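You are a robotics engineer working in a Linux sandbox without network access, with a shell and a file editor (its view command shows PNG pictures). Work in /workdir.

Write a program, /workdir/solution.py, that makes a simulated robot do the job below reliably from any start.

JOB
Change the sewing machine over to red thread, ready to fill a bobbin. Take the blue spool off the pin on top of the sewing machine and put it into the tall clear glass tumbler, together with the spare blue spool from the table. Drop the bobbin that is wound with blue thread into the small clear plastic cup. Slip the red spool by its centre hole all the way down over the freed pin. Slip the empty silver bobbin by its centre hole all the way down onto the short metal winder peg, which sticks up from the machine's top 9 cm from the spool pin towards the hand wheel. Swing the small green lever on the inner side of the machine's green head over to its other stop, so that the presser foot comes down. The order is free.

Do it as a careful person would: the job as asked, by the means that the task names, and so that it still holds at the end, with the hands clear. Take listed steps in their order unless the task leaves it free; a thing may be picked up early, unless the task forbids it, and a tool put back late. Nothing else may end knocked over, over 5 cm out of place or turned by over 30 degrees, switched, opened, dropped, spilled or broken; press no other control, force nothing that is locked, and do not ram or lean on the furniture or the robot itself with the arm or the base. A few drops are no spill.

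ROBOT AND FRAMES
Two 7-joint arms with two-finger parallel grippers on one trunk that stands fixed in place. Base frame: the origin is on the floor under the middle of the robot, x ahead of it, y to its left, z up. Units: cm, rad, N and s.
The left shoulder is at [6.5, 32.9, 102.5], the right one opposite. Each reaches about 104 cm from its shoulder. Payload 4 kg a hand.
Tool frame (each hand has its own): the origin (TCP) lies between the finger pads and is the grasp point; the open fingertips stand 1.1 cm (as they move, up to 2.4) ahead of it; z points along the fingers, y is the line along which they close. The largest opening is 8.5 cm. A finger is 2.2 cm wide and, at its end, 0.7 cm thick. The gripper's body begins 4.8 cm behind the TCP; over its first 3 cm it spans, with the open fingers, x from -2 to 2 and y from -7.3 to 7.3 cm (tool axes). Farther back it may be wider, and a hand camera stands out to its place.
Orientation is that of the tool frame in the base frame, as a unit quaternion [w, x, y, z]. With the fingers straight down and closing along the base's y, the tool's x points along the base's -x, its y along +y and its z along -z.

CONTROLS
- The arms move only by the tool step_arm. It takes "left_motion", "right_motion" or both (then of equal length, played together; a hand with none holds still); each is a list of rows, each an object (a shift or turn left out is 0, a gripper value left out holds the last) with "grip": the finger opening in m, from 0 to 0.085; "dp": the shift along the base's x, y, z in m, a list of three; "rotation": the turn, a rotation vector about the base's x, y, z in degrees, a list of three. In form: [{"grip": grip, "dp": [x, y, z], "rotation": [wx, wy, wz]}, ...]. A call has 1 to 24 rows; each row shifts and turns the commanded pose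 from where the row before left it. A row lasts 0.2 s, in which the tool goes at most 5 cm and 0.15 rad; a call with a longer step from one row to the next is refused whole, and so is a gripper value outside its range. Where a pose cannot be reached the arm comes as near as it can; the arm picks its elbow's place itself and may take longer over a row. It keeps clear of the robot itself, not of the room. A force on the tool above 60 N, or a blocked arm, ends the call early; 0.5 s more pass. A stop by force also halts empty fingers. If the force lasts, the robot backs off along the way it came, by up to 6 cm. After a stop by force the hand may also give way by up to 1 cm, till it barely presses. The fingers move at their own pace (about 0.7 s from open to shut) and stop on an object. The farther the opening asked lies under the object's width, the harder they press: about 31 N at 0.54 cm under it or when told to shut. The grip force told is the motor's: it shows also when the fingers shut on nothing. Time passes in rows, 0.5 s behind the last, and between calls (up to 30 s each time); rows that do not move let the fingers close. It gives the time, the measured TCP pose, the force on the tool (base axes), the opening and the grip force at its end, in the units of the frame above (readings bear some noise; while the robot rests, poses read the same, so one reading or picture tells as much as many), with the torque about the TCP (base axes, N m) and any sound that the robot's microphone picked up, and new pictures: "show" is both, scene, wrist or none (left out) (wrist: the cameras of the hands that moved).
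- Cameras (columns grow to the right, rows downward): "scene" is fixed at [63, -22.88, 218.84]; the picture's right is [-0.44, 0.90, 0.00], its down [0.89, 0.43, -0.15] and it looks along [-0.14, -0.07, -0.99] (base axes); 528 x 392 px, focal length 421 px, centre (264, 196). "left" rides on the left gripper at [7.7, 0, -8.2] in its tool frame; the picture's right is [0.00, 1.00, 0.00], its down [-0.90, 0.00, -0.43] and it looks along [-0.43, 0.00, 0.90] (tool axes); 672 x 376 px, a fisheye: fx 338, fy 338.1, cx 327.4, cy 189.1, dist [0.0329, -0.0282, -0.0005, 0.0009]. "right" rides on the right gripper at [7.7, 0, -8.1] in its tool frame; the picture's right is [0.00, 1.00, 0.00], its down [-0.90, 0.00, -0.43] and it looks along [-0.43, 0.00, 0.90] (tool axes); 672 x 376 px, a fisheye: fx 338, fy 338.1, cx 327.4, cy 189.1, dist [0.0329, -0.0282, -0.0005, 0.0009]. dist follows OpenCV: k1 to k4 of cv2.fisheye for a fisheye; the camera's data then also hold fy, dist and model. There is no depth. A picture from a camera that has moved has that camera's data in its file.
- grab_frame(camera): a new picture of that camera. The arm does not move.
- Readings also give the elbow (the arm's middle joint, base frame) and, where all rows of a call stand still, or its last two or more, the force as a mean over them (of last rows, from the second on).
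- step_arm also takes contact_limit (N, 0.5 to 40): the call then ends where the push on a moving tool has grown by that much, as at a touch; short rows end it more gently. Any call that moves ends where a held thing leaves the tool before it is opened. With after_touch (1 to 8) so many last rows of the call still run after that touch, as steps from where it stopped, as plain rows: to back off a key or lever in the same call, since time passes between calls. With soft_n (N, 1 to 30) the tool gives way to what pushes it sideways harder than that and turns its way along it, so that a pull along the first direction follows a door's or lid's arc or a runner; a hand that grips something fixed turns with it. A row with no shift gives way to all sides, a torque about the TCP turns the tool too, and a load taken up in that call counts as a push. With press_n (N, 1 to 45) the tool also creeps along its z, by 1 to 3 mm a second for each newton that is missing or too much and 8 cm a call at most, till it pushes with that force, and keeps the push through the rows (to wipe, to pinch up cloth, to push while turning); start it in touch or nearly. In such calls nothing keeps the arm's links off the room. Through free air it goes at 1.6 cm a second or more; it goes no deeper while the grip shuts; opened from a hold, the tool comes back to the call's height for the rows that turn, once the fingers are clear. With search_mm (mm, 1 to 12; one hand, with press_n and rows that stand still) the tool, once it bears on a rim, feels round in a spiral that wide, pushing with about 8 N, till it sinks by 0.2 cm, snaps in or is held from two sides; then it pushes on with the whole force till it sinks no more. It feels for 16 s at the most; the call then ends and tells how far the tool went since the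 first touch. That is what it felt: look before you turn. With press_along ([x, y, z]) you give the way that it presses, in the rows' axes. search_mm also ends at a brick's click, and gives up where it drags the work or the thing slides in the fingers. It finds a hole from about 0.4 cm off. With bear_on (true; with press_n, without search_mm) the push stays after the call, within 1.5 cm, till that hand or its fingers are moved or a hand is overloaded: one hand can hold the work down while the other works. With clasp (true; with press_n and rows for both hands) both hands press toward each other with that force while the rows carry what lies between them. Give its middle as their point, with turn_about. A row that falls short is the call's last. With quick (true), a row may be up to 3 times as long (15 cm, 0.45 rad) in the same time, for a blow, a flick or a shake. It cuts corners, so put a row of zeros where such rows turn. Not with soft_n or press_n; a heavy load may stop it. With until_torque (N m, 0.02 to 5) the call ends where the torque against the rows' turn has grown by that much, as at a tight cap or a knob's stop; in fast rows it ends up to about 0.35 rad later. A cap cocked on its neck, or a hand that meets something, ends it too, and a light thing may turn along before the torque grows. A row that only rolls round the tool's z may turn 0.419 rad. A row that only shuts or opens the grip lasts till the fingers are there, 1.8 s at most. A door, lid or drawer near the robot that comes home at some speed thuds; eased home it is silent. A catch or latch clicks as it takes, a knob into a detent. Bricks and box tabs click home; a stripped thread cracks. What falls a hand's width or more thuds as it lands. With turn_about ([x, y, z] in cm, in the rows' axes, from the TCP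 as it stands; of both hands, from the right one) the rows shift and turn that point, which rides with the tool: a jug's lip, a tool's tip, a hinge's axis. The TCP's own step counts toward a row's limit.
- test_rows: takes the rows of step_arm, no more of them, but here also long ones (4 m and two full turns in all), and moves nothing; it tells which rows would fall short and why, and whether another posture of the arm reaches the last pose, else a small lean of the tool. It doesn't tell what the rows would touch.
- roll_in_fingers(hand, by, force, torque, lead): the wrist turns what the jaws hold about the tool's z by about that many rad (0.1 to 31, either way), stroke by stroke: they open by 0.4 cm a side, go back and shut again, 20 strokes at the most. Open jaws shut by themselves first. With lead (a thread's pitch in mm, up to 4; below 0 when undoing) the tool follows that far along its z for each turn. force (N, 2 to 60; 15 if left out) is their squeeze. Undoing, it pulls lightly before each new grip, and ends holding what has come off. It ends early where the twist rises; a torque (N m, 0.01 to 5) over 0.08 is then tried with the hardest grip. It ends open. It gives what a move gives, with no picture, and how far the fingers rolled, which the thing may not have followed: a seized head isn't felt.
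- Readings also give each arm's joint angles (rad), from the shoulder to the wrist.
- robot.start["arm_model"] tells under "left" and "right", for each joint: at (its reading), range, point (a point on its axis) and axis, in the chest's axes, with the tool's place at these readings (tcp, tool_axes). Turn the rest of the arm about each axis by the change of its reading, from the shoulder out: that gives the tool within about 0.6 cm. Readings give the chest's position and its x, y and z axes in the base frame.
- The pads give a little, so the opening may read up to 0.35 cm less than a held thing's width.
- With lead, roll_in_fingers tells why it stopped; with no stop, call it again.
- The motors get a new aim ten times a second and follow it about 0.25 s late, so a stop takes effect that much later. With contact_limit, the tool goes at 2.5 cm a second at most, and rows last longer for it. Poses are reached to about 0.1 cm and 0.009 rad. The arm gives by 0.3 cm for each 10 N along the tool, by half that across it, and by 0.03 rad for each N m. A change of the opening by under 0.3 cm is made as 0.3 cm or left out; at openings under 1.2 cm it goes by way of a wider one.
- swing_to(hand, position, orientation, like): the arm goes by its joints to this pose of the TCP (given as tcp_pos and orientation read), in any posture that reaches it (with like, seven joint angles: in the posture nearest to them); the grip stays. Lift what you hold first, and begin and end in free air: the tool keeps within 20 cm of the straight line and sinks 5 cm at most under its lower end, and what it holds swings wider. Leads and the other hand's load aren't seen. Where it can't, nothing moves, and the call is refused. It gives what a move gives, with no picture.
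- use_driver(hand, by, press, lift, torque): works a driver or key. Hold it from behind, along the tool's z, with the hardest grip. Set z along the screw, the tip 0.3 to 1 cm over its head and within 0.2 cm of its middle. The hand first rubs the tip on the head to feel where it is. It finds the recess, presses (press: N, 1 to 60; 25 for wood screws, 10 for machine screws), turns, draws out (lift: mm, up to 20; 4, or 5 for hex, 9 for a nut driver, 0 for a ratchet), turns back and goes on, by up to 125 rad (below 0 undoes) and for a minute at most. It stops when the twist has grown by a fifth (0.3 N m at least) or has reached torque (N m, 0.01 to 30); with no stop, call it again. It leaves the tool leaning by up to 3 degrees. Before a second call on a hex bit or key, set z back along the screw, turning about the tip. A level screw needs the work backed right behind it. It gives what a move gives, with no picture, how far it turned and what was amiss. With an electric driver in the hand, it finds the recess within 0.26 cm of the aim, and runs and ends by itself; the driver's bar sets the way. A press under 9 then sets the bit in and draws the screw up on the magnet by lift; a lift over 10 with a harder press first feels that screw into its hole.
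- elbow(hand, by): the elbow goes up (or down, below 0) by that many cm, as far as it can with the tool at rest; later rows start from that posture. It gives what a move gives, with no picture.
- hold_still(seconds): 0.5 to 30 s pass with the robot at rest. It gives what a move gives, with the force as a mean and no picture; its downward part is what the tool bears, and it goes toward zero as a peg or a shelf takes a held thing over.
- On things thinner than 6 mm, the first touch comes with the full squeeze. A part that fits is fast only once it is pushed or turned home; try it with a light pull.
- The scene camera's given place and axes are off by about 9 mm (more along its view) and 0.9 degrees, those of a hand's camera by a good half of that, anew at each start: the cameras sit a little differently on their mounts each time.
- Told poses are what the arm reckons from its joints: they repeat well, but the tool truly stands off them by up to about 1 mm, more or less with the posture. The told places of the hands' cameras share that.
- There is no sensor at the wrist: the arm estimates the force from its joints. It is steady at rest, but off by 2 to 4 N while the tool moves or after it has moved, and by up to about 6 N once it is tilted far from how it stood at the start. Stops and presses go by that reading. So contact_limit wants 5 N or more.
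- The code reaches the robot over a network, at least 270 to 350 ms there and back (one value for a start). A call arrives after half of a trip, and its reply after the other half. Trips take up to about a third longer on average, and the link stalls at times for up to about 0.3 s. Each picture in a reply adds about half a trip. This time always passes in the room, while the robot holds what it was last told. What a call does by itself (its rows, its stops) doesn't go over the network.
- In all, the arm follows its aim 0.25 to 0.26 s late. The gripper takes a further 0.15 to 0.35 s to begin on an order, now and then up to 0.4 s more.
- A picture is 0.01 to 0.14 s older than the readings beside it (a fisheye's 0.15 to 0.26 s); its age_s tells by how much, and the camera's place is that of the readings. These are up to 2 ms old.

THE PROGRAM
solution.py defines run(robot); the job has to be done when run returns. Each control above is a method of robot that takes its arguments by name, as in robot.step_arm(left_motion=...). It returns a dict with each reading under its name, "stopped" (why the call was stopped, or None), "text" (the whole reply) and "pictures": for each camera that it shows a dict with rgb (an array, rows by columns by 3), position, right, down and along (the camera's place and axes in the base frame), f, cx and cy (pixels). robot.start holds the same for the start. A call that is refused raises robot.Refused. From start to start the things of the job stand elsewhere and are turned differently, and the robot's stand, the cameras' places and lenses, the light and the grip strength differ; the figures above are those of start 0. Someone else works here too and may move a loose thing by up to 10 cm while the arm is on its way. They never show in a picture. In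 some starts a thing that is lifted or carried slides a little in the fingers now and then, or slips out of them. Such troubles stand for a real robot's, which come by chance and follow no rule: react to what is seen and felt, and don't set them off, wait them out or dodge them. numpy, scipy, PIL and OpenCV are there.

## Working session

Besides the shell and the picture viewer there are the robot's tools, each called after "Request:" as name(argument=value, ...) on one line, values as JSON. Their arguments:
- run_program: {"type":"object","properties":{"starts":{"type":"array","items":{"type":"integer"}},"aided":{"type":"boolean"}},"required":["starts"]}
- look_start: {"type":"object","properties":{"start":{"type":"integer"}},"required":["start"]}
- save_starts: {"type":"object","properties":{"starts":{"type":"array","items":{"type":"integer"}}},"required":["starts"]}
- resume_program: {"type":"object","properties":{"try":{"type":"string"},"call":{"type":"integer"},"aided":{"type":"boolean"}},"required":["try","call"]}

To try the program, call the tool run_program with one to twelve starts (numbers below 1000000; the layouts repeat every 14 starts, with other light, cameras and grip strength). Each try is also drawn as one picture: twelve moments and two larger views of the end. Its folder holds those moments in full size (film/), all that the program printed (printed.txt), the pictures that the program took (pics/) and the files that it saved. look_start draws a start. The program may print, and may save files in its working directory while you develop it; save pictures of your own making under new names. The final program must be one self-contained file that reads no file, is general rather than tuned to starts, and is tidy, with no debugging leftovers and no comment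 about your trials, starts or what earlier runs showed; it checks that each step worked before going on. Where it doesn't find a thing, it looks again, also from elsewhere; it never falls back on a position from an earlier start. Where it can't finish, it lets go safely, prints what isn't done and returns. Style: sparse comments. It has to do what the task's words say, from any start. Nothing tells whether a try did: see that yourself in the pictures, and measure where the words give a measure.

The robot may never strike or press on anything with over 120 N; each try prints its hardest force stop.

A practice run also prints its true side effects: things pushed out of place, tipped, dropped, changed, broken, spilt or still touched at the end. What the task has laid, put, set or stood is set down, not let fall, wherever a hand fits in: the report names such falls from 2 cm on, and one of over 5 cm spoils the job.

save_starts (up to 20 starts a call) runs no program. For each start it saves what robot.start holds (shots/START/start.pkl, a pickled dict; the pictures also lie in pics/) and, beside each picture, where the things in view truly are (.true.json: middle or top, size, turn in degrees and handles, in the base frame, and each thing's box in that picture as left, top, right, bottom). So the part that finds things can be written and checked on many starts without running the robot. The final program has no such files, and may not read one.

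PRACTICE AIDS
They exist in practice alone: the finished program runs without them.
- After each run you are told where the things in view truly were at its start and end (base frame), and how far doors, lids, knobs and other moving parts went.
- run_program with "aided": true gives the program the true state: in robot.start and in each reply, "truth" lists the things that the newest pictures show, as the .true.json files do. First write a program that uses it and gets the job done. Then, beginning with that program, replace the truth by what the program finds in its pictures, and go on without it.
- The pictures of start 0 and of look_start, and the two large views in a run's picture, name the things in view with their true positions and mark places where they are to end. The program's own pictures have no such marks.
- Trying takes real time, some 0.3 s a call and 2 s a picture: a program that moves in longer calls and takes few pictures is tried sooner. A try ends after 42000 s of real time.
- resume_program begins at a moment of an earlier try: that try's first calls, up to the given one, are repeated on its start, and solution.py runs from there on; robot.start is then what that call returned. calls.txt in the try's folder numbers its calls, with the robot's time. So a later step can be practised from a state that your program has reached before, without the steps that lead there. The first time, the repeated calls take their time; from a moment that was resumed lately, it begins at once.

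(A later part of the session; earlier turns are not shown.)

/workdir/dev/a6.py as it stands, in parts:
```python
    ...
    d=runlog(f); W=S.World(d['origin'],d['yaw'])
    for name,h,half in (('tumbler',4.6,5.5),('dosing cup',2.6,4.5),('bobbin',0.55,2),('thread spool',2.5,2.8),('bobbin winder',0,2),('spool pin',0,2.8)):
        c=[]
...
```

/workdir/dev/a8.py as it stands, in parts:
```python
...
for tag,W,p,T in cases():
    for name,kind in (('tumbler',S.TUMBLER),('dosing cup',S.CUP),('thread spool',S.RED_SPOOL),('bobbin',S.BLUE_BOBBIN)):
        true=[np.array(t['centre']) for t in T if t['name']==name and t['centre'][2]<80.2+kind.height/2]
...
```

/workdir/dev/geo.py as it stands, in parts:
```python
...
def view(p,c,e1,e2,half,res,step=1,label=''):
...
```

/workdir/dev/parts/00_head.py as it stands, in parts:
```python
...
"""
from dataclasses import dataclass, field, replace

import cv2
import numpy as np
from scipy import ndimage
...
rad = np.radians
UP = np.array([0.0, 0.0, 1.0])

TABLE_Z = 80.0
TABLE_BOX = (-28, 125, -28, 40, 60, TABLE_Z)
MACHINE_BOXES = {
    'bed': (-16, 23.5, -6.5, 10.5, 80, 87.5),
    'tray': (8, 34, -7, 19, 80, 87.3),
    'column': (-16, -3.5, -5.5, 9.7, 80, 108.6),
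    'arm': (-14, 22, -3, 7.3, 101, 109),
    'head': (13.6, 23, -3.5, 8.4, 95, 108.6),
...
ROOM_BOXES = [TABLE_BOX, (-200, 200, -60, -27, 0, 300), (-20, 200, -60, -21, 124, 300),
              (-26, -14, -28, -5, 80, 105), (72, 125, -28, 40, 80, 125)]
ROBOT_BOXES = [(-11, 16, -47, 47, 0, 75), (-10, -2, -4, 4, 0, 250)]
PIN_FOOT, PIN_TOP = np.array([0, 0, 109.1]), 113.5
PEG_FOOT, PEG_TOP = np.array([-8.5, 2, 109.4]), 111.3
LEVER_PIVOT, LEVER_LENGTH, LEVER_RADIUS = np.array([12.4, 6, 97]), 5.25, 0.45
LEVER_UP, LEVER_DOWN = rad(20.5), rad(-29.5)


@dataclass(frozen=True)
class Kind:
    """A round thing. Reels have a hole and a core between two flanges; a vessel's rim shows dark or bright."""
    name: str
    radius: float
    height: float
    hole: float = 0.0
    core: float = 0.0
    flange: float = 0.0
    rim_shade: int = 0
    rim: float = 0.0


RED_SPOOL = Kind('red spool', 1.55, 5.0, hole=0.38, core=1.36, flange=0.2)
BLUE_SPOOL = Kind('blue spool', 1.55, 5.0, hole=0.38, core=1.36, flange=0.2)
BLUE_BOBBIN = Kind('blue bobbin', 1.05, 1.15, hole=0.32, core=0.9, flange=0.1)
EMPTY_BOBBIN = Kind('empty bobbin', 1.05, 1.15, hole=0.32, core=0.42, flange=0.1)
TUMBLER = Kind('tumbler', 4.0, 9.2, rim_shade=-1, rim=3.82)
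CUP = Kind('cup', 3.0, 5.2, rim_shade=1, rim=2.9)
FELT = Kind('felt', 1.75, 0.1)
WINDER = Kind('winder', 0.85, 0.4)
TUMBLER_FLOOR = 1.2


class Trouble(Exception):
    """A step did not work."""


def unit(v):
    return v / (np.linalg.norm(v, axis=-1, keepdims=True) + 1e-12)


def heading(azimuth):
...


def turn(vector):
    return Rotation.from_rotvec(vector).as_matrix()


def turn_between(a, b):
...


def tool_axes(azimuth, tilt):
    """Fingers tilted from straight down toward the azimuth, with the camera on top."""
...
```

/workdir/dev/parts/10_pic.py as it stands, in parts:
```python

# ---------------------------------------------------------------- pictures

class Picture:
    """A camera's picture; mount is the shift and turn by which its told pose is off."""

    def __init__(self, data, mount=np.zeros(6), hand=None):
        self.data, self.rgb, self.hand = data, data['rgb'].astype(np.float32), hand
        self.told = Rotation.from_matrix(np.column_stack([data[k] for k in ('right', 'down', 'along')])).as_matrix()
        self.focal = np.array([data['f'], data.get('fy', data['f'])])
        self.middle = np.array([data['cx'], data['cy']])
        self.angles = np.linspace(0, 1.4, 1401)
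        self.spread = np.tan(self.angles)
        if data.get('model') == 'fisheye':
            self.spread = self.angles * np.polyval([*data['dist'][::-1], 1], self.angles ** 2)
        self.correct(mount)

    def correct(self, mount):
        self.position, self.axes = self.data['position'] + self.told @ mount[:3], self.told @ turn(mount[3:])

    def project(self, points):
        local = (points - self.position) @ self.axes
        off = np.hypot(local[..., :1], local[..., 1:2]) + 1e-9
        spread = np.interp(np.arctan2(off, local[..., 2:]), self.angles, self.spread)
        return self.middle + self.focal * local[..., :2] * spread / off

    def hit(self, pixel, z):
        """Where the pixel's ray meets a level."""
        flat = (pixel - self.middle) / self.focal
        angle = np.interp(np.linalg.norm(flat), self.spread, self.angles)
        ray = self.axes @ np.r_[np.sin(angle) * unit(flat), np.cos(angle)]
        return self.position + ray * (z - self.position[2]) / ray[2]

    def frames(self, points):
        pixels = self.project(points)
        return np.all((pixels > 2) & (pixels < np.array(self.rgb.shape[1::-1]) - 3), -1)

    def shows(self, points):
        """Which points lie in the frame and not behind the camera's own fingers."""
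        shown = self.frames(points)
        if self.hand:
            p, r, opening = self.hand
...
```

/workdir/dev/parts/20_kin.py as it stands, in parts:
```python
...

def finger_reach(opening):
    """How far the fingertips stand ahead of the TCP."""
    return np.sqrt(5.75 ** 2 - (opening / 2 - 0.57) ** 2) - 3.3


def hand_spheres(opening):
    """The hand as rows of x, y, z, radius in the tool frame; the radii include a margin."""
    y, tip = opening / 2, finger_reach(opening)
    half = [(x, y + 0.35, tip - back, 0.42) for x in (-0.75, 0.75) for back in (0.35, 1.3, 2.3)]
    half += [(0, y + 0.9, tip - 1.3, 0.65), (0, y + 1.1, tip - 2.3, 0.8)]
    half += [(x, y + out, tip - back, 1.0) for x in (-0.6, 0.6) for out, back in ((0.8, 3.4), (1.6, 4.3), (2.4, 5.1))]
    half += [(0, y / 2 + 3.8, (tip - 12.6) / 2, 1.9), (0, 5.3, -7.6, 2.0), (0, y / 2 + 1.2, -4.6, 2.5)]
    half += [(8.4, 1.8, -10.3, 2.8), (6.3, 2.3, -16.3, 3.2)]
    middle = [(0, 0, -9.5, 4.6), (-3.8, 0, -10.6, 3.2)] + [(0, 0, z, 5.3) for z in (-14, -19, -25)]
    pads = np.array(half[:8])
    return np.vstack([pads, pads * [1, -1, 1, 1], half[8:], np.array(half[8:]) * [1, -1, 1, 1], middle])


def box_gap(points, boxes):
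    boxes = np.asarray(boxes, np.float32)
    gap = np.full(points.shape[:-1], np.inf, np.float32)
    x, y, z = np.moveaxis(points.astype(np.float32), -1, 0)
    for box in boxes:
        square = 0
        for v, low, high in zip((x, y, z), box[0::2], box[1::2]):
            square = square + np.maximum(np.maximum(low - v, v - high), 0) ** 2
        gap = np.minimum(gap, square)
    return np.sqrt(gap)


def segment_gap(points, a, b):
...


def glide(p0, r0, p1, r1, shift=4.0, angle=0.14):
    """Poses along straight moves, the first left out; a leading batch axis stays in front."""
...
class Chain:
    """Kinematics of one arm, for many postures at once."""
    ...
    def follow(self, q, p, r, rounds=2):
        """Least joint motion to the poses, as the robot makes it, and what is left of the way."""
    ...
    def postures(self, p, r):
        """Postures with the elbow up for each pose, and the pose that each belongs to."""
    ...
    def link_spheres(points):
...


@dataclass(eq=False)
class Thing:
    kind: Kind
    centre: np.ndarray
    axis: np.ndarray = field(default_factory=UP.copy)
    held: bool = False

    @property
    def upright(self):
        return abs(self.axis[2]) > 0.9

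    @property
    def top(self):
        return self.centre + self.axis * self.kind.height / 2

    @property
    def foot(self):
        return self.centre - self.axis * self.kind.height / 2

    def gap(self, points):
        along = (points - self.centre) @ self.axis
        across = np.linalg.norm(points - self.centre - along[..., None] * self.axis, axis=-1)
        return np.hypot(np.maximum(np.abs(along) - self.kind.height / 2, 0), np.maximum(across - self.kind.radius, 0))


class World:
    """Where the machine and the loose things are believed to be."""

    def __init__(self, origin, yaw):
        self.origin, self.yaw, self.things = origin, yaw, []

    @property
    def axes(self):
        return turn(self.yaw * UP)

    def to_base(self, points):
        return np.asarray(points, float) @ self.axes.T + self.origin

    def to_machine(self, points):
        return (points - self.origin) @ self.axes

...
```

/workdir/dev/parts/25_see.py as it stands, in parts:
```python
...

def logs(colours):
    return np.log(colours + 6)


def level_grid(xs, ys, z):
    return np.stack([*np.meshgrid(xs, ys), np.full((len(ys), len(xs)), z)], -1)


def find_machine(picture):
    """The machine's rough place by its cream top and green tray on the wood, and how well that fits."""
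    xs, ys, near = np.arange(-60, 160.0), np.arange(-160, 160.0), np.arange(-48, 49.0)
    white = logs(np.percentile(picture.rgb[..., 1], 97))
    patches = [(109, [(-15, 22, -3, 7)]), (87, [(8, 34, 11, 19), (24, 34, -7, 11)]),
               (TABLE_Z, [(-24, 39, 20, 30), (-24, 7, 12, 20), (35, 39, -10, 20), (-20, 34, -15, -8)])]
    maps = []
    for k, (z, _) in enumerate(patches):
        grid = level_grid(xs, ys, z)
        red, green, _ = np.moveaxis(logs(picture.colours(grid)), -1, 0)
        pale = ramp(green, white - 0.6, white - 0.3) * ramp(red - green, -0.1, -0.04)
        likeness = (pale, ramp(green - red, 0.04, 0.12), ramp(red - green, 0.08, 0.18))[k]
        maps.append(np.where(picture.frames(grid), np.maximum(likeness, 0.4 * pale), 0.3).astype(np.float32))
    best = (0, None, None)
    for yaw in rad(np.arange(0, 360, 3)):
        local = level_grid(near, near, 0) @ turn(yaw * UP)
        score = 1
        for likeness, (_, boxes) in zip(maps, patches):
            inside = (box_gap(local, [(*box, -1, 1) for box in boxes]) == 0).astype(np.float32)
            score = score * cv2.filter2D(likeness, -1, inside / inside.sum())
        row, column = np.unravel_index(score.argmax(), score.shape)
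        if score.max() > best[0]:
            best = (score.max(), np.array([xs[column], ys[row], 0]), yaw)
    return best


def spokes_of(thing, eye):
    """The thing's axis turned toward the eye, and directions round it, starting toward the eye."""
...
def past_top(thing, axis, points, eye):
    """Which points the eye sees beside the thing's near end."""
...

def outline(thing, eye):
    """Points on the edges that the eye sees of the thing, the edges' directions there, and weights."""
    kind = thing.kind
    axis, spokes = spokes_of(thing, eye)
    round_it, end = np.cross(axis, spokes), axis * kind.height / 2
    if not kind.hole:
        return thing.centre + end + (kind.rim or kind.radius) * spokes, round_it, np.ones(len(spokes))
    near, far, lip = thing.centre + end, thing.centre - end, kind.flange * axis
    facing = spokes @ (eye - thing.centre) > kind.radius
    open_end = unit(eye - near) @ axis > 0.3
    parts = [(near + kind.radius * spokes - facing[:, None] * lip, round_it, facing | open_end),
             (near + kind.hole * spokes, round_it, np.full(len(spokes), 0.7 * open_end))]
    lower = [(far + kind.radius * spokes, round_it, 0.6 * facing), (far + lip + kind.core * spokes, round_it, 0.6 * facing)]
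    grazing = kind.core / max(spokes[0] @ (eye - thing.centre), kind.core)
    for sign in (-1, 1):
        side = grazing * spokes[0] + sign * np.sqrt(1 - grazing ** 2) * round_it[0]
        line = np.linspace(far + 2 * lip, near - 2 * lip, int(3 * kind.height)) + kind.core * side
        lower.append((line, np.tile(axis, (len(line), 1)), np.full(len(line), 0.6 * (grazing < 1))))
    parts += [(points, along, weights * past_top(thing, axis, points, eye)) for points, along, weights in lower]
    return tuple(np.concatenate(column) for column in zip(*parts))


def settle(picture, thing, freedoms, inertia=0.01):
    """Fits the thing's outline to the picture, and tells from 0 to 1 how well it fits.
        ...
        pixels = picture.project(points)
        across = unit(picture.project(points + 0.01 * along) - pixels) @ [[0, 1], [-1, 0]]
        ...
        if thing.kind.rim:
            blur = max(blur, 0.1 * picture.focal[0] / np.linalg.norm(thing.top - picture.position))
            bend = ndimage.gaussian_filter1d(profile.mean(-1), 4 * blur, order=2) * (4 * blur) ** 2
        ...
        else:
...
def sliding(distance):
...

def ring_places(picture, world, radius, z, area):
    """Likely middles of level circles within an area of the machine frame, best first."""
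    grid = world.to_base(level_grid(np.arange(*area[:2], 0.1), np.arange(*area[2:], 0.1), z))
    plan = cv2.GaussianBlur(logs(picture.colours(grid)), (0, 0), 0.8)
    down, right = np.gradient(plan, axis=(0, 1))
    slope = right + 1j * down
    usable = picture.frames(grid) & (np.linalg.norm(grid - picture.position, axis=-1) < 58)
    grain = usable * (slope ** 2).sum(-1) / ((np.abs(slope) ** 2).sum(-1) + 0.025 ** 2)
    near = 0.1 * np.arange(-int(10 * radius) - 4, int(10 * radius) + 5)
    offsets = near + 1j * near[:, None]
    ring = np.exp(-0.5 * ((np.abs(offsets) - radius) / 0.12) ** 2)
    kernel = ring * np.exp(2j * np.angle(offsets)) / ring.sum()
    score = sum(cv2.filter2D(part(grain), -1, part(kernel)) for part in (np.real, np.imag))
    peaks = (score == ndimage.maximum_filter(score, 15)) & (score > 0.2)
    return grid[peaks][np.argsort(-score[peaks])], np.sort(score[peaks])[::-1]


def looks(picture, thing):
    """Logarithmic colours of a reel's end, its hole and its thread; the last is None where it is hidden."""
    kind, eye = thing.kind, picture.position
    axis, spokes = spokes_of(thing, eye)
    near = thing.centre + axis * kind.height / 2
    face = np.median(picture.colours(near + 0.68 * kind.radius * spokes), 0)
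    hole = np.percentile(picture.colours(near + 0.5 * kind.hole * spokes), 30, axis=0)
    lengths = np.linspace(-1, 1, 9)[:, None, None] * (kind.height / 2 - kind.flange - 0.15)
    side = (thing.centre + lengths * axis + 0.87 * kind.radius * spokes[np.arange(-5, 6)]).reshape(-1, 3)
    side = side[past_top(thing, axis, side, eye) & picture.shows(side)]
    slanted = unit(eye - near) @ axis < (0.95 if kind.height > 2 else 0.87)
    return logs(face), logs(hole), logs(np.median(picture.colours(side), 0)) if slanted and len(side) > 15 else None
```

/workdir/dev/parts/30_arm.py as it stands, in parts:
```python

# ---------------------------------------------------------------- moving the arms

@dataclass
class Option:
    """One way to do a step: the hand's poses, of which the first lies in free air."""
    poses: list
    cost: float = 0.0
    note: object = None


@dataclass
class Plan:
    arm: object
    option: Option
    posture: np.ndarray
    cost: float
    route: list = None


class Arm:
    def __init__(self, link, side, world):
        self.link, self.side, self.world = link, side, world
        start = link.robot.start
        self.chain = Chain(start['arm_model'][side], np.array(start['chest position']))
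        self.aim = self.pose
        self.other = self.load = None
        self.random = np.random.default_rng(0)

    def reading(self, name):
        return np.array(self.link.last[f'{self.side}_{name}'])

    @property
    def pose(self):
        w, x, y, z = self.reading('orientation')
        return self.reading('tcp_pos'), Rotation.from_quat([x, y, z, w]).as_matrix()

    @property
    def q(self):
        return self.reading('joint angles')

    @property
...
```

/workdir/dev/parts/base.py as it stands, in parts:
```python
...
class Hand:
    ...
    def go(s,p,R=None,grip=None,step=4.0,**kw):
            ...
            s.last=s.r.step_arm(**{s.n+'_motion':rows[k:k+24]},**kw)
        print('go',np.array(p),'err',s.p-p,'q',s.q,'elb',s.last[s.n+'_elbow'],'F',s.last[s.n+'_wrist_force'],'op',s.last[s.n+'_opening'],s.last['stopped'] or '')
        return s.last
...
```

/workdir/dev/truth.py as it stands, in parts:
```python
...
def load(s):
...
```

```bash
cd /workdir/dev/parts; python3 - <<'E'
import re
def sub(f,a,b):
    s=open(f).read(); assert s.count(a)==1,(f,a,s.count(a)); open(f,'w').write(s.replace(a,b))
# head
s=open('00_head.py').read()
a=s.index("@dataclass(frozen=True)"); b=s.index("class Trouble")
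s=s[:a]+'''@dataclass(frozen=True)
class Kind:
    """A round thing. Reels have a hole and a core between two flanges; a vessel's rim shows dark or bright."""
    name: str
    radius: float
    height: float
    least_fit: float
    hole: float = 0.0
    core: float = 0.0
    flange: float = 0.0
    rim: float = 0.0
    rim_shade: int = 0


RED_SPOOL = Kind('red spool', 1.55, 5.0, 0.6, hole=0.38, core=1.36, flange=0.2)
BLUE_SPOOL = replace(RED_SPOOL, name='blue spool')
BLUE_BOBBIN = Kind('blue bobbin', 1.05, 1.15, 0.5, hole=0.32, core=0.9, flange=0.1)
EMPTY_BOBBIN = replace(BLUE_BOBBIN, name='empty bobbin', core=0.42)
TUMBLER = Kind('tumbler', 4.0, 9.2, 0.4, rim=3.82, rim_shade=-1)
CUP = Kind('cup', 3.0, 5.2, 0.5, rim=2.9, rim_shade=1)
FELT = Kind('spool pin', 1.75, 0.1, 0.5)
WINDER = Kind('winder peg', 0.85, 0.4, 0.4, flange=0.4)
TUMBLER_FLOOR, TUMBLER_INSIDE = 81.2, ([81.5, 89.2], [3.17, 3.63])
CUP_FLOOR = 80.3


'''+s[b:]
s=s.replace("PIN_FOOT, PIN_TOP = np.array([0, 0, 109.1]), 113.5\nPEG_FOOT, PEG_TOP = np.array([-8.5, 2, 109.4]), 111.3\n",
"PIN_FOOT, PIN_TOP = np.array([0, 0, 109.1]), 113.5\nPEG_FOOT, PEG_TOP = np.array([-8.5, 2, 109.4]), 111.3\nSLIDER_TOP = np.array([-5.2, 4.9, 110.4])\n")
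s=s.replace("TABLE_Z = 80.0\n","TABLE_Z, TRAVEL_Z = 80.0, 90.0\nTABLE_AREA = (-27, 62, 5, 41)\n")
s=s.replace("UP = np.array([0.0, 0.0, 1.0])\n","UP = np.array([0.0, 0.0, 1.0])\nAZIMUTHS = rad(np.arange(0, 360, 15))\nCAMERA_PLACE = np.array([7.7, 0, -8.2])\n")
open('00_head.py','w').write(s)

open('10_pic.py','w').write('''

# ---------------------------------------------------------------- pictures

class Picture:
    """A camera's picture; mount is the shift and turn by which its told pose is off."""

    def __init__(self, data, mount=np.zeros(6), arm=None):
        self.rgb = data['rgb'].astype(np.float32)
        self.hand, self.load = arm and (*arm.pose, arm.opening), arm and arm.load
        axes = Rotation.from_matrix(np.column_stack([data[k] for k in ('right', 'down', 'along')])).as_matrix()
        self.told = np.array(data['position']), axes
        self.position, self.axes = data['position'] + axes @ mount[:3], axes @ turn(mount[3:])
        self.focal = np.array([data['f'], data.get('fy', data['f'])])
        self.middle = np.array([data['cx'], data['cy']])
        self.angles = np.linspace(0, 1.4, 1401)
        self.spread = np.tan(self.angles)
        if data.get('model') == 'fisheye':
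            self.spread = self.angles * np.polyval([*data['dist'][::-1], 1], self.angles ** 2)

    def distance(self, points):
        return np.linalg.norm(points - self.position, axis=-1)

    def project(self, points):
        local = (points - self.position) @ self.axes
        off = np.hypot(local[..., :1], local[..., 1:2]) + 1e-9
        spread = np.interp(np.arctan2(off, local[..., 2:]), self.angles, self.spread)
        return self.middle + self.focal * local[..., :2] * spread / off

    def frames(self, points):
        pixels = self.project(points)
        return np.all((pixels > 2) & (pixels < np.array(self.rgb.shape[1::-1]) - 3), -1)

    def shows(self, points):
        """Which points lie in the frame and not behind the camera's own fingers or what they hold."""
        p, r, opening = self.hand
        y, tip = opening / 2, finger_reach(opening)
        fingers = [(-1.1, 1.1, y, y + 0.8, tip - 4, tip), (-0.8, 0.8, y, y + 1.5, tip - 4, tip - 0.6),
                   (-1.9, 1.9, y - 0.2, y + 3.2, -9, tip - 3.6), (-2, 2, 0, 7.3, -9, -4.4)]
        lengths = np.arange(3, 19, 0.15)
        local = (self.position + unit(points - self.position)[..., None, :] * lengths[:, None] - p) @ r
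        blocked = self.load.gap(local) < 0.1 if self.load else False
        local[..., 1] = np.abs(local[..., 1])
        blocked |= box_gap(local, fingers) < 0.06
        return self.frames(points) & ~(blocked & (lengths < self.distance(points)[..., None] - 0.1)).any(-1)

    def sample(self, pixels):
        flat = pixels.astype(np.float32).reshape(-1, pixels.shape[-2], 2)
        found = cv2.remap(self.rgb, flat, None, cv2.INTER_LINEAR, borderMode=cv2.BORDER_REPLICATE)
        return found.reshape(*pixels.shape[:-1], 3)

    def colours(self, points):
        """Logarithms of red, green and blue, so that their differences do not depend on the light."""
        return np.log(self.sample(self.project(points)) + 6)
''')

s=open('20_kin.py').read()
s=s[:s.index("@dataclass(eq=False)\nclass Thing")]+'''@dataclass(eq=False)
class Thing:
    kind: Kind
    centre: np.ndarray = None
    axis: np.ndarray = field(default_factory=UP.copy)
    track: list = field(default_factory=list)

    @property
    def upright(self):
        return abs(self.axis[2]) > 0.9

    @property
    def top(self):
        return self.centre + self.axis * self.kind.height / 2

    @property
    def foot(self):
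        return self.centre - self.axis * self.kind.height / 2

    def gap(self, points):
        along = (points - self.centre) @ self.axis
        across = np.linalg.norm(points - self.centre - along[..., None] * self.axis, axis=-1)
        return np.hypot(np.maximum(np.abs(along) - self.kind.height / 2, 0), np.maximum(across - self.kind.radius, 0))

    def apart(self, other):
        return np.linalg.norm(self.centre - other.centre)

    def carried_by(self, p, r):
        return Thing(self.kind, p + r @ self.centre, r @ self.axis)

    def seen_from(self, p, r):
        return Thing(self.kind, (self.centre - p) @ r, self.axis @ r)


def standing_on(kind, foot):
    return Thing(kind, foot + kind.height / 2 * UP)


class World:
    """Where the machine and the loose things are believed to be; doubt is how far off the machine may be."""

    def __init__(self):
        self.origin, self.yaw, self.doubt, self.things = np.zeros(3), 0.0, 0.0, []

    @property
    def axes(self):
        return turn(self.yaw * UP)

    def to_base(self, points):
        return np.asarray(points, float) @ self.axes.T + self.origin

    def to_machine(self, points):
        return (points - self.origin) @ self.axes

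    def align(self, pin, peg):
        self.origin = pin * [1, 1, 0]
        self.yaw = azimuth_of(peg - pin) - azimuth_of(PEG_FOOT)

    def forget(self, thing):
        self.things = [other for other in self.things if other is not thing]

    def place(self, thing, found):
        self.forget(thing)
        self.things.append(thing)
        thing.centre, thing.axis, thing.track = found.centre, found.axis, []

    def gap(self, points, skip=()):
        boxes = ROOM_BOXES + [box for name, box in MACHINE_BOXES.items() if name not in skip]
        gap = box_gap(self.to_machine(points), boxes) - self.doubt
        low = points[..., 2] < 125
        near, rest = points[low], gap[low]
        for thing in self.things:
            if thing not in skip:
                rest = np.minimum(rest, thing.gap(near))
        gap[low] = rest
        return gap

    def hides(self, point, eye, skip=()):
        line = point + unit(eye - point) * np.arange(1.5, np.linalg.norm(eye - point), 0.5)[:, None]
        return bool(np.any(self.gap(line, ('pin', 'peg', *skip)) + self.doubt <= 1e-3))
'''
s=s.replace('''def box_gap(points, boxes):''','''def finger_edges(opening):
    """Points on the outer edges of one finger, in the tool frame."""
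    y, tip = opening / 2, finger_reach(opening)
    back = np.arange(0, 8, 0.1)
    edges = [(np.interp(back, [3.8, 3.9], [1.1, 1.35]), np.interp(back, [3.8, 4.7], [0.72, 3])),
             (np.interp(back, [3.8, 3.9], [0.75, 1.35]), np.interp(back, [0.5, 0.6, 3.9, 4.7], [0.72, 1.42, 1.42, 3]))]
    return np.vstack([np.column_stack([sign * x, y + out, tip - back]) for x, out in edges for sign in (-1, 1)])


def box_gap(points, boxes):''')
open('20_kin.py','w').write(s)
sub('00_head.py','''def turn(vector):''','''def azimuth_of(v):
    return np.arctan2(v[1], v[0])


def turn(vector):''')

f='25_see.py'
sub(f,'''def logs(colours):
    return np.log(colours + 6)


''','')
sub(f,"white = logs(np.percentile(picture.rgb[..., 1], 97))","white = np.log(np.percentile(picture.rgb[..., 1], 97) + 6)")
sub(f,"np.moveaxis(logs(picture.colours(grid)), -1, 0)","np.moveaxis(picture.colours(grid), -1, 0)")
sub(f,"cv2.GaussianBlur(logs(picture.colours(grid)), (0, 0), 0.8)","cv2.GaussianBlur(picture.colours(grid), (0, 0), 0.8)")
sub(f,'''    if not kind.hole:
        return thing.centre + end + (kind.rim or kind.radius) * spokes, round_it, np.ones(len(spokes))
    near, far, lip = thing.centre + end, thing.centre - end, kind.flange * axis
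    facing = spokes @ (eye - thing.centre) > kind.radius
    open_end = unit(eye - near) @ axis > 0.3
    parts = [(near + kind.radius * spokes - facing[:, None] * lip, round_it, facing | open_end),
             (near + kind.hole * spokes, round_it, np.full(len(spokes), 0.7 * open_end))]
''','''    near, far, lip = thing.centre + end, thing.centre - end, kind.flange * axis
    facing = spokes @ (eye - thing.centre) > kind.radius
    ring = near + (kind.rim or kind.radius) * spokes - facing[:, None] * lip
    if not kind.hole:
        return ring, round_it, np.ones(len(spokes))
    open_end = unit(eye - near) @ axis > 0.3
    parts = [(ring, round_it, facing | open_end), (near + kind.hole * spokes, round_it, np.full(len(spokes), 0.7 * open_end))]
''')
sub(f,"np.linalg.norm(thing.top - picture.position))","picture.distance(thing.top))")
s=open(f).read()
s=s[:s.index("def ring_places")]+'''def ring_places(picture, world, radius, z, area):
    """Likely middles of level circles within an area of the machine frame, best first."""
    grid = world.to_base(level_grid(np.arange(*area[:2], 0.1), np.arange(*area[2:], 0.1), z))
    down, right = np.gradient(cv2.GaussianBlur(picture.colours(grid), (0, 0), 0.8), axis=(0, 1))
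    slope = right + 1j * down
    usable = picture.frames(grid) & (picture.distance(grid) < 52)
    grain = usable * (slope ** 2).sum(-1) / ((np.abs(slope) ** 2).sum(-1) + 0.025 ** 2)
    near = 0.1 * np.arange(-int(10 * radius) - 4, int(10 * radius) + 5)
    offsets = near + 1j * near[:, None]
    ring = np.exp(-0.5 * ((np.abs(offsets) - radius) / 0.12) ** 2)
    kernel = ring * np.exp(2j * np.angle(offsets)) / ring.sum()
    score = sum(cv2.filter2D(part(grain), -1, part(kernel)) for part in (np.real, np.imag))
    peaks = (score == ndimage.maximum_filter(score, 15)) & (score > 0.3)
    return grid[peaks][np.argsort(-score[peaks])]


def area_round(world, point, reach):
    x, y, _ = world.to_machine(point)
    return x - reach, x + reach, y - reach, y + reach


def is_there(picture, thing, fit):
    """Whether the fitted outline is a real thing; a reel has to show a pale end with a hole in it."""
    kind = thing.kind
    axis, spokes = spokes_of(thing, picture.position)
    near = thing.centre + axis * kind.height / 2
    if fit < kind.least_fit or picture.shows(near + kind.radius * spokes).mean() < 0.55:
        return False
    if not kind.hole:
        return True
    face = np.median(picture.colours(near + 0.68 * kind.radius * spokes), 0)
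    hole = np.percentile(picture.colours(near + 0.5 * kind.hole * spokes), 30, axis=0)
    return abs(face[0] - face[1]) < 0.16 and face[2] - face[0] < 0.15 and (face - hole).max() > 0.25


def kind_by_thread(picture, thing):
    """Which spool or bobbin it is, or None where its thread is not in plain view."""
    kind, eye = thing.kind, picture.position
    if not kind.hole:
        return kind
    axis, spokes = spokes_of(thing, eye)
    lengths = np.linspace(-1, 1, 9)[:, None, None] * (kind.height / 2 - kind.flange - 0.15)
    side = (thing.centre + lengths * axis + 0.87 * kind.radius * spokes[np.arange(-5, 6)]).reshape(-1, 3)
    side = side[past_top(thing, axis, side, eye) & picture.shows(side)]
    is_spool = kind.height == RED_SPOOL.height
    if len(side) < 15 or unit(eye - thing.centre) @ axis > (0.96 if is_spool else 0.87):
        return None
    red, green, blue = np.median(picture.colours(side), 0)
    if blue - red > 0.15:
        return BLUE_SPOOL if is_spool else BLUE_BOBBIN
    if is_spool:
        return RED_SPOOL if red - green > 0.55 else None
    return EMPTY_BOBBIN if blue < red - 0.05 else None


def standing(picture, world, kind, level, area):
    """Things of this shape that stand on a level, best first."""
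    found = []
    for top in ring_places(picture, world, kind.rim or kind.radius, level + kind.height, area)[:8]:
        thing, fit = settle(picture, standing_on(kind, top - kind.height * UP), sliding(0.3))
        if is_there(picture, thing, fit):
            found.append((fit, thing))
    return [thing for _, thing in sorted(found, key=lambda pair: -pair[0])]


def share_of(picture, points, channel, least):
    """The share of the points at which green (1) or blue (2) outweighs red."""
    colours = picture.colours(points)
    return np.mean(picture.shows(points) & (colours[:, channel] - colours[:, 0] > least))


def find_pin_and_winder(picture, world):
    """The spool on the pin and the winder, which is told from other marks by the green slider beside it."""
    for spool in standing(picture, world, BLUE_SPOOL, PIN_FOOT[2], (-11, 11, -11, 11)):
        for top in ring_places(picture, world, WINDER.radius, PEG_FOOT[2], area_round(world, spool.centre, 11))[:12]:
            guess = World()
            guess.align(spool.centre, top)
            slider = guess.to_base(SLIDER_TOP + 0.3 * np.array([heading(a) for a in AZIMUTHS]))
            fits = np.linalg.norm(guess.to_base(PEG_FOOT) - top) < 0.7 and np.cos(guess.yaw - world.yaw) > 0.7
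            if fits and share_of(picture, slider, 1, 0.06) > 0.6:
                return spool, standing_on(WINDER, top - WINDER.height * UP)
    return None


def lever_is_down(picture, world):
    lengths = np.linspace(0.75, 0.95, 12)[:, None] * LEVER_LENGTH
    points = world.to_base(LEVER_PIVOT + lengths * [0, np.cos(LEVER_DOWN), np.sin(LEVER_DOWN)])
    return share_of(picture, points, 1, 0.06) > 0.7
'''
open(f,'w').write(s)

open('27_eyes.py','w').write('''

# ---------------------------------------------------------------- keeping track

MOUNT_SPREAD = np.array([0.5, 0.5, 0.5, 0.009, 0.009, 0.009])


@dataclass
class Sighting:
    """The ray to a thing's top in the camera's own axes, with the camera's told pose."""
    camera: int
    position: np.ndarray
    axes: np.ndarray
    ray: np.ndarray
    z: float


def landings(sightings):
    """A function that gives, for the cameras' mounts, where the rays meet their levels and how long they are."""
    camera, position, axes, ray, z = map(np.array, zip(*(vars(sighting).values() for sighting in sightings)))

    def land(mounts):
        eye = position + np.einsum('nij,nj->ni', axes, mounts[camera, :3])
        way = np.einsum('nij,njk,nk->ni', axes, turn(mounts[:, 3:])[camera], ray)
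        length = (z - eye[:, 2]) / way[:, 2]
        return (eye + length[:, None] * way)[:, :2], length
    return land


class Eyes:
    """Keeps the world up to date from the hand cameras, and learns how these sit on their mounts."""

    def __init__(self, link, world):
        self.link, self.world = link, world
        self.mounts, self.tracks, self.calibrated = np.zeros((2, 6)), [], set()
        self.loose, self.seats, self.seen = [], [], []

    def take(self, arm):
        data = self.link.robot.grab_frame(camera=arm.side)['pictures'][arm.side]
        return Picture(data, self.mounts[arm.index], arm)

    def look(self, arm):
        """Takes a picture and follows the load, the seats and the loose things in it."""
        picture, self.seen = self.take(arm), []
        if arm.load:
            self.fit_load(picture, arm)
        placed = self.seats + [thing for thing in self.loose if thing in self.world.things]
        for thing in placed:
            self.confirm(picture, arm, thing)
        for shape in (TUMBLER, CUP, RED_SPOOL, BLUE_BOBBIN):
            missing = [thing for thing in self.loose if thing.kind.radius == shape.radius and thing not in self.seen]
            for found in standing(picture, self.world, shape, TABLE_Z, TABLE_AREA) if missing else []:
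                self.claim(picture, arm, found, [thing for thing in missing if thing not in self.seen])
        self.calibrate()
        return picture

    def leeway(self, picture, arm, thing):
        return 0.4 + picture.distance(thing.top) * (0.01 if arm in self.calibrated else 0.04)

    def confirm(self, picture, arm, thing):
        if picture.distance(thing.top) > 52 or self.world.hides(thing.top, picture.position, (thing,)):
            return
        found, fit = settle(picture, thing, sliding(self.leeway(picture, arm, thing) / 1.5))
        if is_there(picture, found, fit) and kind_by_thread(picture, found) in (None, thing.kind):
            self.record(picture, arm, thing, found)

    def claim(self, picture, arm, found, missing):
        """Takes what was found for a missing thing that has been moved or had no known place."""
        kind, world = kind_by_thread(picture, found), self.world
        if world.hides(found.top, picture.position, missing) or world.gap(found.top[None], missing)[0] < 0.5:
            return
        suited = [thing for thing in missing if kind in (None, thing.kind)]
        near = sorted((thing for thing in suited if thing in world.things and thing.apart(found) < 12), key=found.apart)
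        for thing in (near or [thing for thing in suited if kind and thing not in world.things])[:1]:
            if not near or thing.apart(found) > 1.5 * self.leeway(picture, arm, found):
                world.place(thing, found)
            for other in missing:
                if other is not thing and other in world.things and other.apart(found) < found.kind.radius:
                    world.forget(other)
            self.record(picture, arm, thing, found)

    def record(self, picture, arm, thing, found):
        if not thing.track:
            self.tracks.append(thing.track)
        ray = unit(found.top - picture.position) @ picture.axes
        thing.track.append(Sighting(arm.index, *picture.told, ray, found.top[2]))
        self.seen.append(thing)

    def calibrate(self):
        """Finds the mounts for which all rays to the same thing meet, and places the things by them."""
        tracks = [track for track in self.tracks if len(track) > 1]
        if tracks:
            land = landings(sum(tracks, []))
            owner = np.repeat(np.arange(len(tracks)), [len(track) for track in tracks])
            places, length = land(self.mounts)
            spread = np.hypot(0.04, 0.0015 * length)[:, None]

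            def misses(x):
                off = land(x[:12].reshape(2, 6) * MOUNT_SPREAD)[0] - x[12:].reshape(-1, 2)[owner]
                return np.r_[(off / spread).ravel(), x[:12]]
            first = np.r_[(self.mounts / MOUNT_SPREAD).ravel(), places[np.searchsorted(owner, range(len(tracks)))].ravel()]
            self.mounts = least_squares(misses, first, loss='soft_l1', max_nfev=30).x[:12].reshape(2, 6) * MOUNT_SPREAD
        for thing in self.seats + self.world.things:
            if thing.track:
                places, length = landings(thing.track)(self.mounts)
                # The arm's own error changes with its posture, so the latest sighting counts most.
                weights = 1 / np.hypot(0.002 * length, np.r_[np.full(len(length) - 1, 0.15), 0]) ** 2
                thing.centre = np.r_[np.average(places, 0, weights), thing.centre[2]]

    def fit_load(self, picture, arm):
        """Measures how the load sits in the fingers."""
        p, r = arm.pose
        held, picture.load = arm.load.carried_by(p, r), None
        forward = np.cross(r[:, 1], held.axis)
        sideways = [np.r_[0.4 * forward, 0, 0, 0], np.r_[0.2 * r[:, 1], 0, 0, 0]]
        found, fit = settle(picture, held, sideways)
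        slid, better = settle(picture, held, sideways + [np.r_[0.6 * held.axis, 0, 0, 0], np.r_[0, 0, 0, 0.2 * r[:, 1]]])
        if better > fit + 0.04:
            found, fit = slid, better
        if fit > 0.4:
            arm.load = found.seen_from(p, r)
        picture.load = arm.load

    def inside(self, picture, vessel, kind, floor):
        """The reels that stand in a vessel."""
        area = area_round(self.world, vessel.centre, vessel.kind.radius + 1)
        found = standing(picture, self.world, kind, floor, area)
        return [thing for thing in found if np.linalg.norm((thing.centre - vessel.centre)[:2]) < vessel.kind.radius - kind.radius]
''')
E
```

```text
(no output)
```

```bash
cd /workdir/dev/parts; python3 - <<'E'
def sub(f,a,b):
    s=open(f).read(); assert s.count(a)==1,(f,a,s.count(a)); open(f,'w').write(s.replace(a,b))
sub('00_head.py','''    """A step did not work."""
''','''    """A step did not work."""


class NoWay(Trouble):
    """No clear way leads there."""
''')
f='27_eyes.py'
sub(f,"self.loose, self.seats, self.seen = [], [], []\n","""self.loose, self.fixed, self.seen = [], [], []

    def ignore(self, thing):
        self.loose, self.fixed = ([other for other in group if other is not thing] for group in (self.loose, self.fixed))
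""")
sub(f,"follows the load, the seats and the loose things in it","follows the load, the things on the machine and the loose things in it")
sub(f,'''        placed = self.seats + [thing for thing in self.loose if thing in self.world.things]
        for thing in placed:
''','''        for thing in self.fixed + [thing for thing in self.loose if thing in self.world.things]:
''')
sub(f,"self.seats + self.world.things","self.fixed + self.world.things")
s=open(f).read()
a=s.index("        suited = [thing for thing in missing if kind in"); b=s.index("    def record(")
s=s[:a]+'''        shifts = {thing: thing.apart(found) if thing in world.things else FARTHEST_MOVE for thing in missing}
        suited = [thing for thing in missing if (kind == thing.kind if kind else shifts[thing] < FARTHEST_MOVE)]
        if not suited:
            return
        thing = min(suited, key=shifts.get)
        for other in missing:
            if shifts[other] < found.kind.radius:
                world.forget(other) if other is not thing else None
        if shifts[thing] > 1.5 * self.leeway(picture, arm, found):
            world.place(thing, found)
        self.record(picture, arm, thing, found)

'''.replace('''            if shifts[other] < found.kind.radius:
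                world.forget(other) if other is not thing else None
''','''            if other is not thing and shifts[other] < found.kind.radius:
                world.forget(other)
''')+s[b:]
s=s.replace("MOUNT_SPREAD = np.array([0.5, 0.5, 0.5, 0.009, 0.009, 0.009])\n","MOUNT_SPREAD = np.array([0.5, 0.5, 0.5, 0.009, 0.009, 0.009])\nFARTHEST_MOVE = 12.0\n")
open(f,'w').write(s)

open('30_arm.py','w').write('''

# ---------------------------------------------------------------- moving the arms

@dataclass(eq=False)
class Option:
    """One way to do a step: the hand's poses, of which the first lies in free air."""
    poses: list
    cost: float = 0.0


@dataclass
class Ways:
    """The options for a step, the fingers' opening in it, and what they may come close to."""
    options: list
    opening: float = None
    skip: tuple = ()


@dataclass
class Plan:
    option: Option
    posture: np.ndarray
    cost: float
    route: list = None


def raised(pose, by):
    return pose[0] + by * UP, pose[1]


def paths(options):
    """Positions and axes at short intervals along each option."""
    p, r = (np.array([[pose[k] for pose in option.poses] for option in options]) for k in (0, 1))
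    legs = [glide(p[:, k], r[:, k], p[:, k + 1], r[:, k + 1], 3.0) for k in range(p.shape[1] - 1)]
    return [np.concatenate(part, 1) for part in zip((p[:, :1], r[:, :1]), *legs)]


class Link:
    """The robot, with its latest readings."""

    def __init__(self, robot):
        self.robot, self.last = robot, robot.start

    def call(self, control, **arguments):
        try:
            self.last = getattr(self.robot, control)(**arguments)
        except self.robot.Refused as refusal:
            raise NoWay(str(refusal)) from refusal
        return self.last

    def frame(self, camera):
        return self.robot.grab_frame(camera=camera)['pictures'][camera]


class Arm:
    """Plans and makes one arm's moves, while the other arm rests in the posture it began in."""

    def __init__(self, link, world, index):
        self.link, self.world, self.index, self.side = link, world, index, ('left', 'right')[index]
        start = link.robot.start
        self.chain = Chain(start['arm_model'][self.side], np.array(start['chest position']))
        self.aim = self.rest_pose = self.pose
        self.rest = self.q
        self.other = self.load = None
        self.random = np.random.default_rng(0)

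    def reading(self, name):
        return np.array(self.link.last[f'{self.side}_{name}'])

    @property
    def pose(self):
        w, x, y, z = self.reading('orientation')
        return self.reading('tcp_pos'), Rotation.from_quat([x, y, z, w]).as_matrix()

    @property
    def q(self):
        return self.reading('joint angles')

    @property
    def opening(self):
        return float(self.reading('opening'))

    def hand_gap(self, p, r, spheres, skip=()):
        centres = p[..., None, :] + spheres[:, :3] @ np.swapaxes(r, -1, -2)
        return (self.world.gap(centres, skip) - spheres[:, 3]).min(-1)

    def travel_gap(self, p, r):
        """Clearance of hand and load from all that is known, and from whatever may stand on the table."""
        spheres = hand_spheres(self.opening)
        if self.load:
            kind = self.load.kind
            ends = [self.load.centre + s * max(kind.height / 2 - 1, 0) * self.load.axis for s in (-1, 1)]
            spheres = np.vstack([spheres, [(*end, kind.radius + 0.3) for end in ends]])
        lowest = (p[..., 2:] + r[..., 2, :] @ spheres[:, :3].T - spheres[:, 3]).min(-1)
        return np.minimum(self.hand_gap(p, r, spheres), lowest - TRAVEL_Z)

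    def body_gap(self, q):
        """Clearance of the links from the room, and of links and hand from the robot itself."""
        p, r, points, _ = self.chain.forward(q)
        links, radii = Chain.link_spheres(points)
        gap = (self.world.gap(links) - radii).min(1)
        hand = p[:, None] + np.array([[0, 0, -4], [0, 0, -13], [0, 0, -22], [8, 0, -10]]) @ np.swapaxes(r, 1, 2)
        body, radii = np.concatenate([links, hand], 1), np.r_[radii, 7.5, 6, 6, 7]
        gap = np.minimum(gap, (box_gap(body, ROBOT_BOXES) - radii).min(1))
        shoulder = self.chain.shoulder
        for end in (shoulder - 30 * UP, points[:, 3:4]):
            gap = np.minimum(gap, (segment_gap(body[:, -4:], shoulder, end) - radii[-4:] - 7).min(1))
        tcp, _, far, _ = self.other.chain.forward(self.other.rest[None])
        line = [far[0, 1] - 30 * UP, far[0, 1], far[0, 3], far[0, 5], tcp[0]]
        for a, b, radius in zip(line, line[1:], (7, 8, 8, 12)):
            gap = np.minimum(gap, (segment_gap(body, a, b) - radii - radius).min(1))
        return gap

    def rehearse(self, q, p, r):
        """Follows each row of poses from its posture: the cost (inf where it fails), the last postures."""
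        q, worst = q.copy(), np.zeros(len(q))
        for k in range(p.shape[1]):
            live = np.isfinite(worst)
            if not live.any():
                break
            moved, miss = self.chain.follow(q[live], p[live, k], r[live, k], 3)
            slack, gap = self.chain.slack(moved), self.body_gap(moved)
            jump = np.abs(moved - q[live]).max(1)
            cost = 6 * np.maximum(0.35 - slack, 0) + 0.3 * np.maximum(5 - gap, 0) + 4 * np.maximum(jump - 0.25, 0)
            cost[(miss > 0.01) | (slack < 0) | (gap < 0) | (jump > 0.6)] = np.inf
            worst[live], q[live] = np.maximum(worst[live], cost), moved
        return worst, q

    def travel_cost(self, q):
        way = np.abs(q - self.q)
        return 0.5 * way.max(-1) + 0.2 * way.sum(-1)

    def option_costs(self, ways, p, r):
        """What each option costs for the hand alone; inf where it would hit something."""
        spheres = hand_spheres(ways.opening or self.opening)
        gap = self.hand_gap(p, r, spheres, ways.skip).min(1)
        crowding = np.maximum(2 - self.hand_gap(p, r, spheres[PAD_SPHERES:], ways.skip).min(1), 0)
        return np.where(gap > -0.08, [option.cost for option in ways.options] + 0.8 * crowding, np.inf)

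    def is_clear(self, ways, option):
        spheres = hand_spheres(ways.opening or self.opening)
        return self.hand_gap(*paths([option]), spheres, ways.skip).min() > -0.3

    def plans(self, ways):
        """The workable options with their postures, cheapest first."""
        if not ways.options:
            return []
        p, r = paths(ways.options)
        cost = self.option_costs(ways, p, r)
        free = np.flatnonzero(np.isfinite(cost))
        q, owner = self.chain.postures(p[free, 0], r[free, 0])
        owner = free[owner]
        total = cost[owner] + self.travel_cost(q)
        best = np.argsort(total)[:600]
        q, owner = q[best], owner[best]
        total = total[best] + self.rehearse(q, p[owner], r[owner])[0] + 0.5
        return [Plan(ways.options[owner[k]], q[k], total[k]) for k in np.argsort(total) if np.isfinite(total[k])]

    def effort(self, ways):
        return min((plan.cost for plan in self.plans(ways)), default=np.inf)

    def routes_to(self, p1, r1):
        """Straight moves from here to a pose: direct, or over a raised level."""
        p0, r0 = self.aim
        yield [(p1, r1)]
        front = self.world.axes[:, 1]
        for level in (100, 108, 116, 124):
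            a, b = (np.r_[p[:2], max(p[2], level)] for p in (p0, p1))
            if level > min(p0[2], p1[2]):
                yield [(a, r0), (b, r1), (p1, r1)]
                ahead = [p + front * max(24 - self.world.to_machine(p)[1], 0) for p in (a, b)]
                yield [(a, r0), (ahead[0], r0), (ahead[1], r1), (b, r1), (p1, r1)]

    def keeps_clear(self, p, r, goal, margin):
        """Whether the hand keeps the margin, which shrinks toward both ends of its way."""
        here = min(self.travel_gap(*self.aim), 0) + np.linalg.norm(p - self.aim[0], axis=1) / 4
        there = np.linalg.norm(p - goal, axis=1) / 4
        return bool(np.all(self.travel_gap(p, r) > np.minimum(np.minimum(here, there), margin) - 0.2))

    def straight_plan(self, ways, option):
        """A plan that gets to the option by straight moves, if there is one."""
        p, r = paths([option])
        for route in self.routes_to(*option.poses[0]):
            stops = [self.aim] + route
            way = [np.concatenate(part) for part in zip(*(glide(*a, *b) for a, b in zip(stops, stops[1:])))]
            if self.keeps_clear(*way, p[0, 0], 1.7):
                strain, end = self.rehearse(self.q[None], way[0][None], way[1][None])
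                cost = strain / 3 + self.rehearse(end, p, r)[0] + self.travel_cost(end)
                cost += self.option_costs(replace(ways, options=[option]), p, r)
                if np.isfinite(cost[0]):
                    return Plan(option, end[0], cost[0], route)
        return None

    def swing_is_clear(self, q0, q1, goal):
        shares = np.linspace(0, 1, int(np.abs(q1 - q0).max() / 0.05) + 2)[1:, None]
        q = q0 + shares * (q1 - q0)
        return np.all(self.body_gap(q) > -0.3) and self.keeps_clear(*self.chain.forward(q)[:2], goal, 3.0)

    def joint_route(self, posture):
        """Postures that lead clear of everything to the given one, by as few detours as will do."""
        goal = self.chain.forward(posture[None])[0][0]
        if self.swing_is_clear(self.q, posture, goal):
            return [posture]
        ends = []
        for q in (self.q, posture):
            p, r = self.chain.forward(q[None])[:2]
            back = unit(np.r_[self.chain.shoulder[:2] - p[0, :2], 0])
            high, miss = self.chain.follow(q[None], p + 10 * UP + 6 * back, r, 8)
            good = miss[0] < 0.01 and self.chain.slack(high)[0] > 0 and self.swing_is_clear(q, high[0], goal)
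            ends.append(high[0] if good else q)
        if self.swing_is_clear(*ends, goal):
            return ends + [posture]
        vias = ends[0] + self.random.uniform(0.2, 0.8, (600, 1)) * (ends[1] - ends[0])
        vias += self.random.normal(size=(600, 7)) * self.random.uniform(0.1, 0.8, (600, 1))
        good = (self.body_gap(vias) > 1) & (self.travel_gap(*self.chain.forward(vias)[:2]) > 4)
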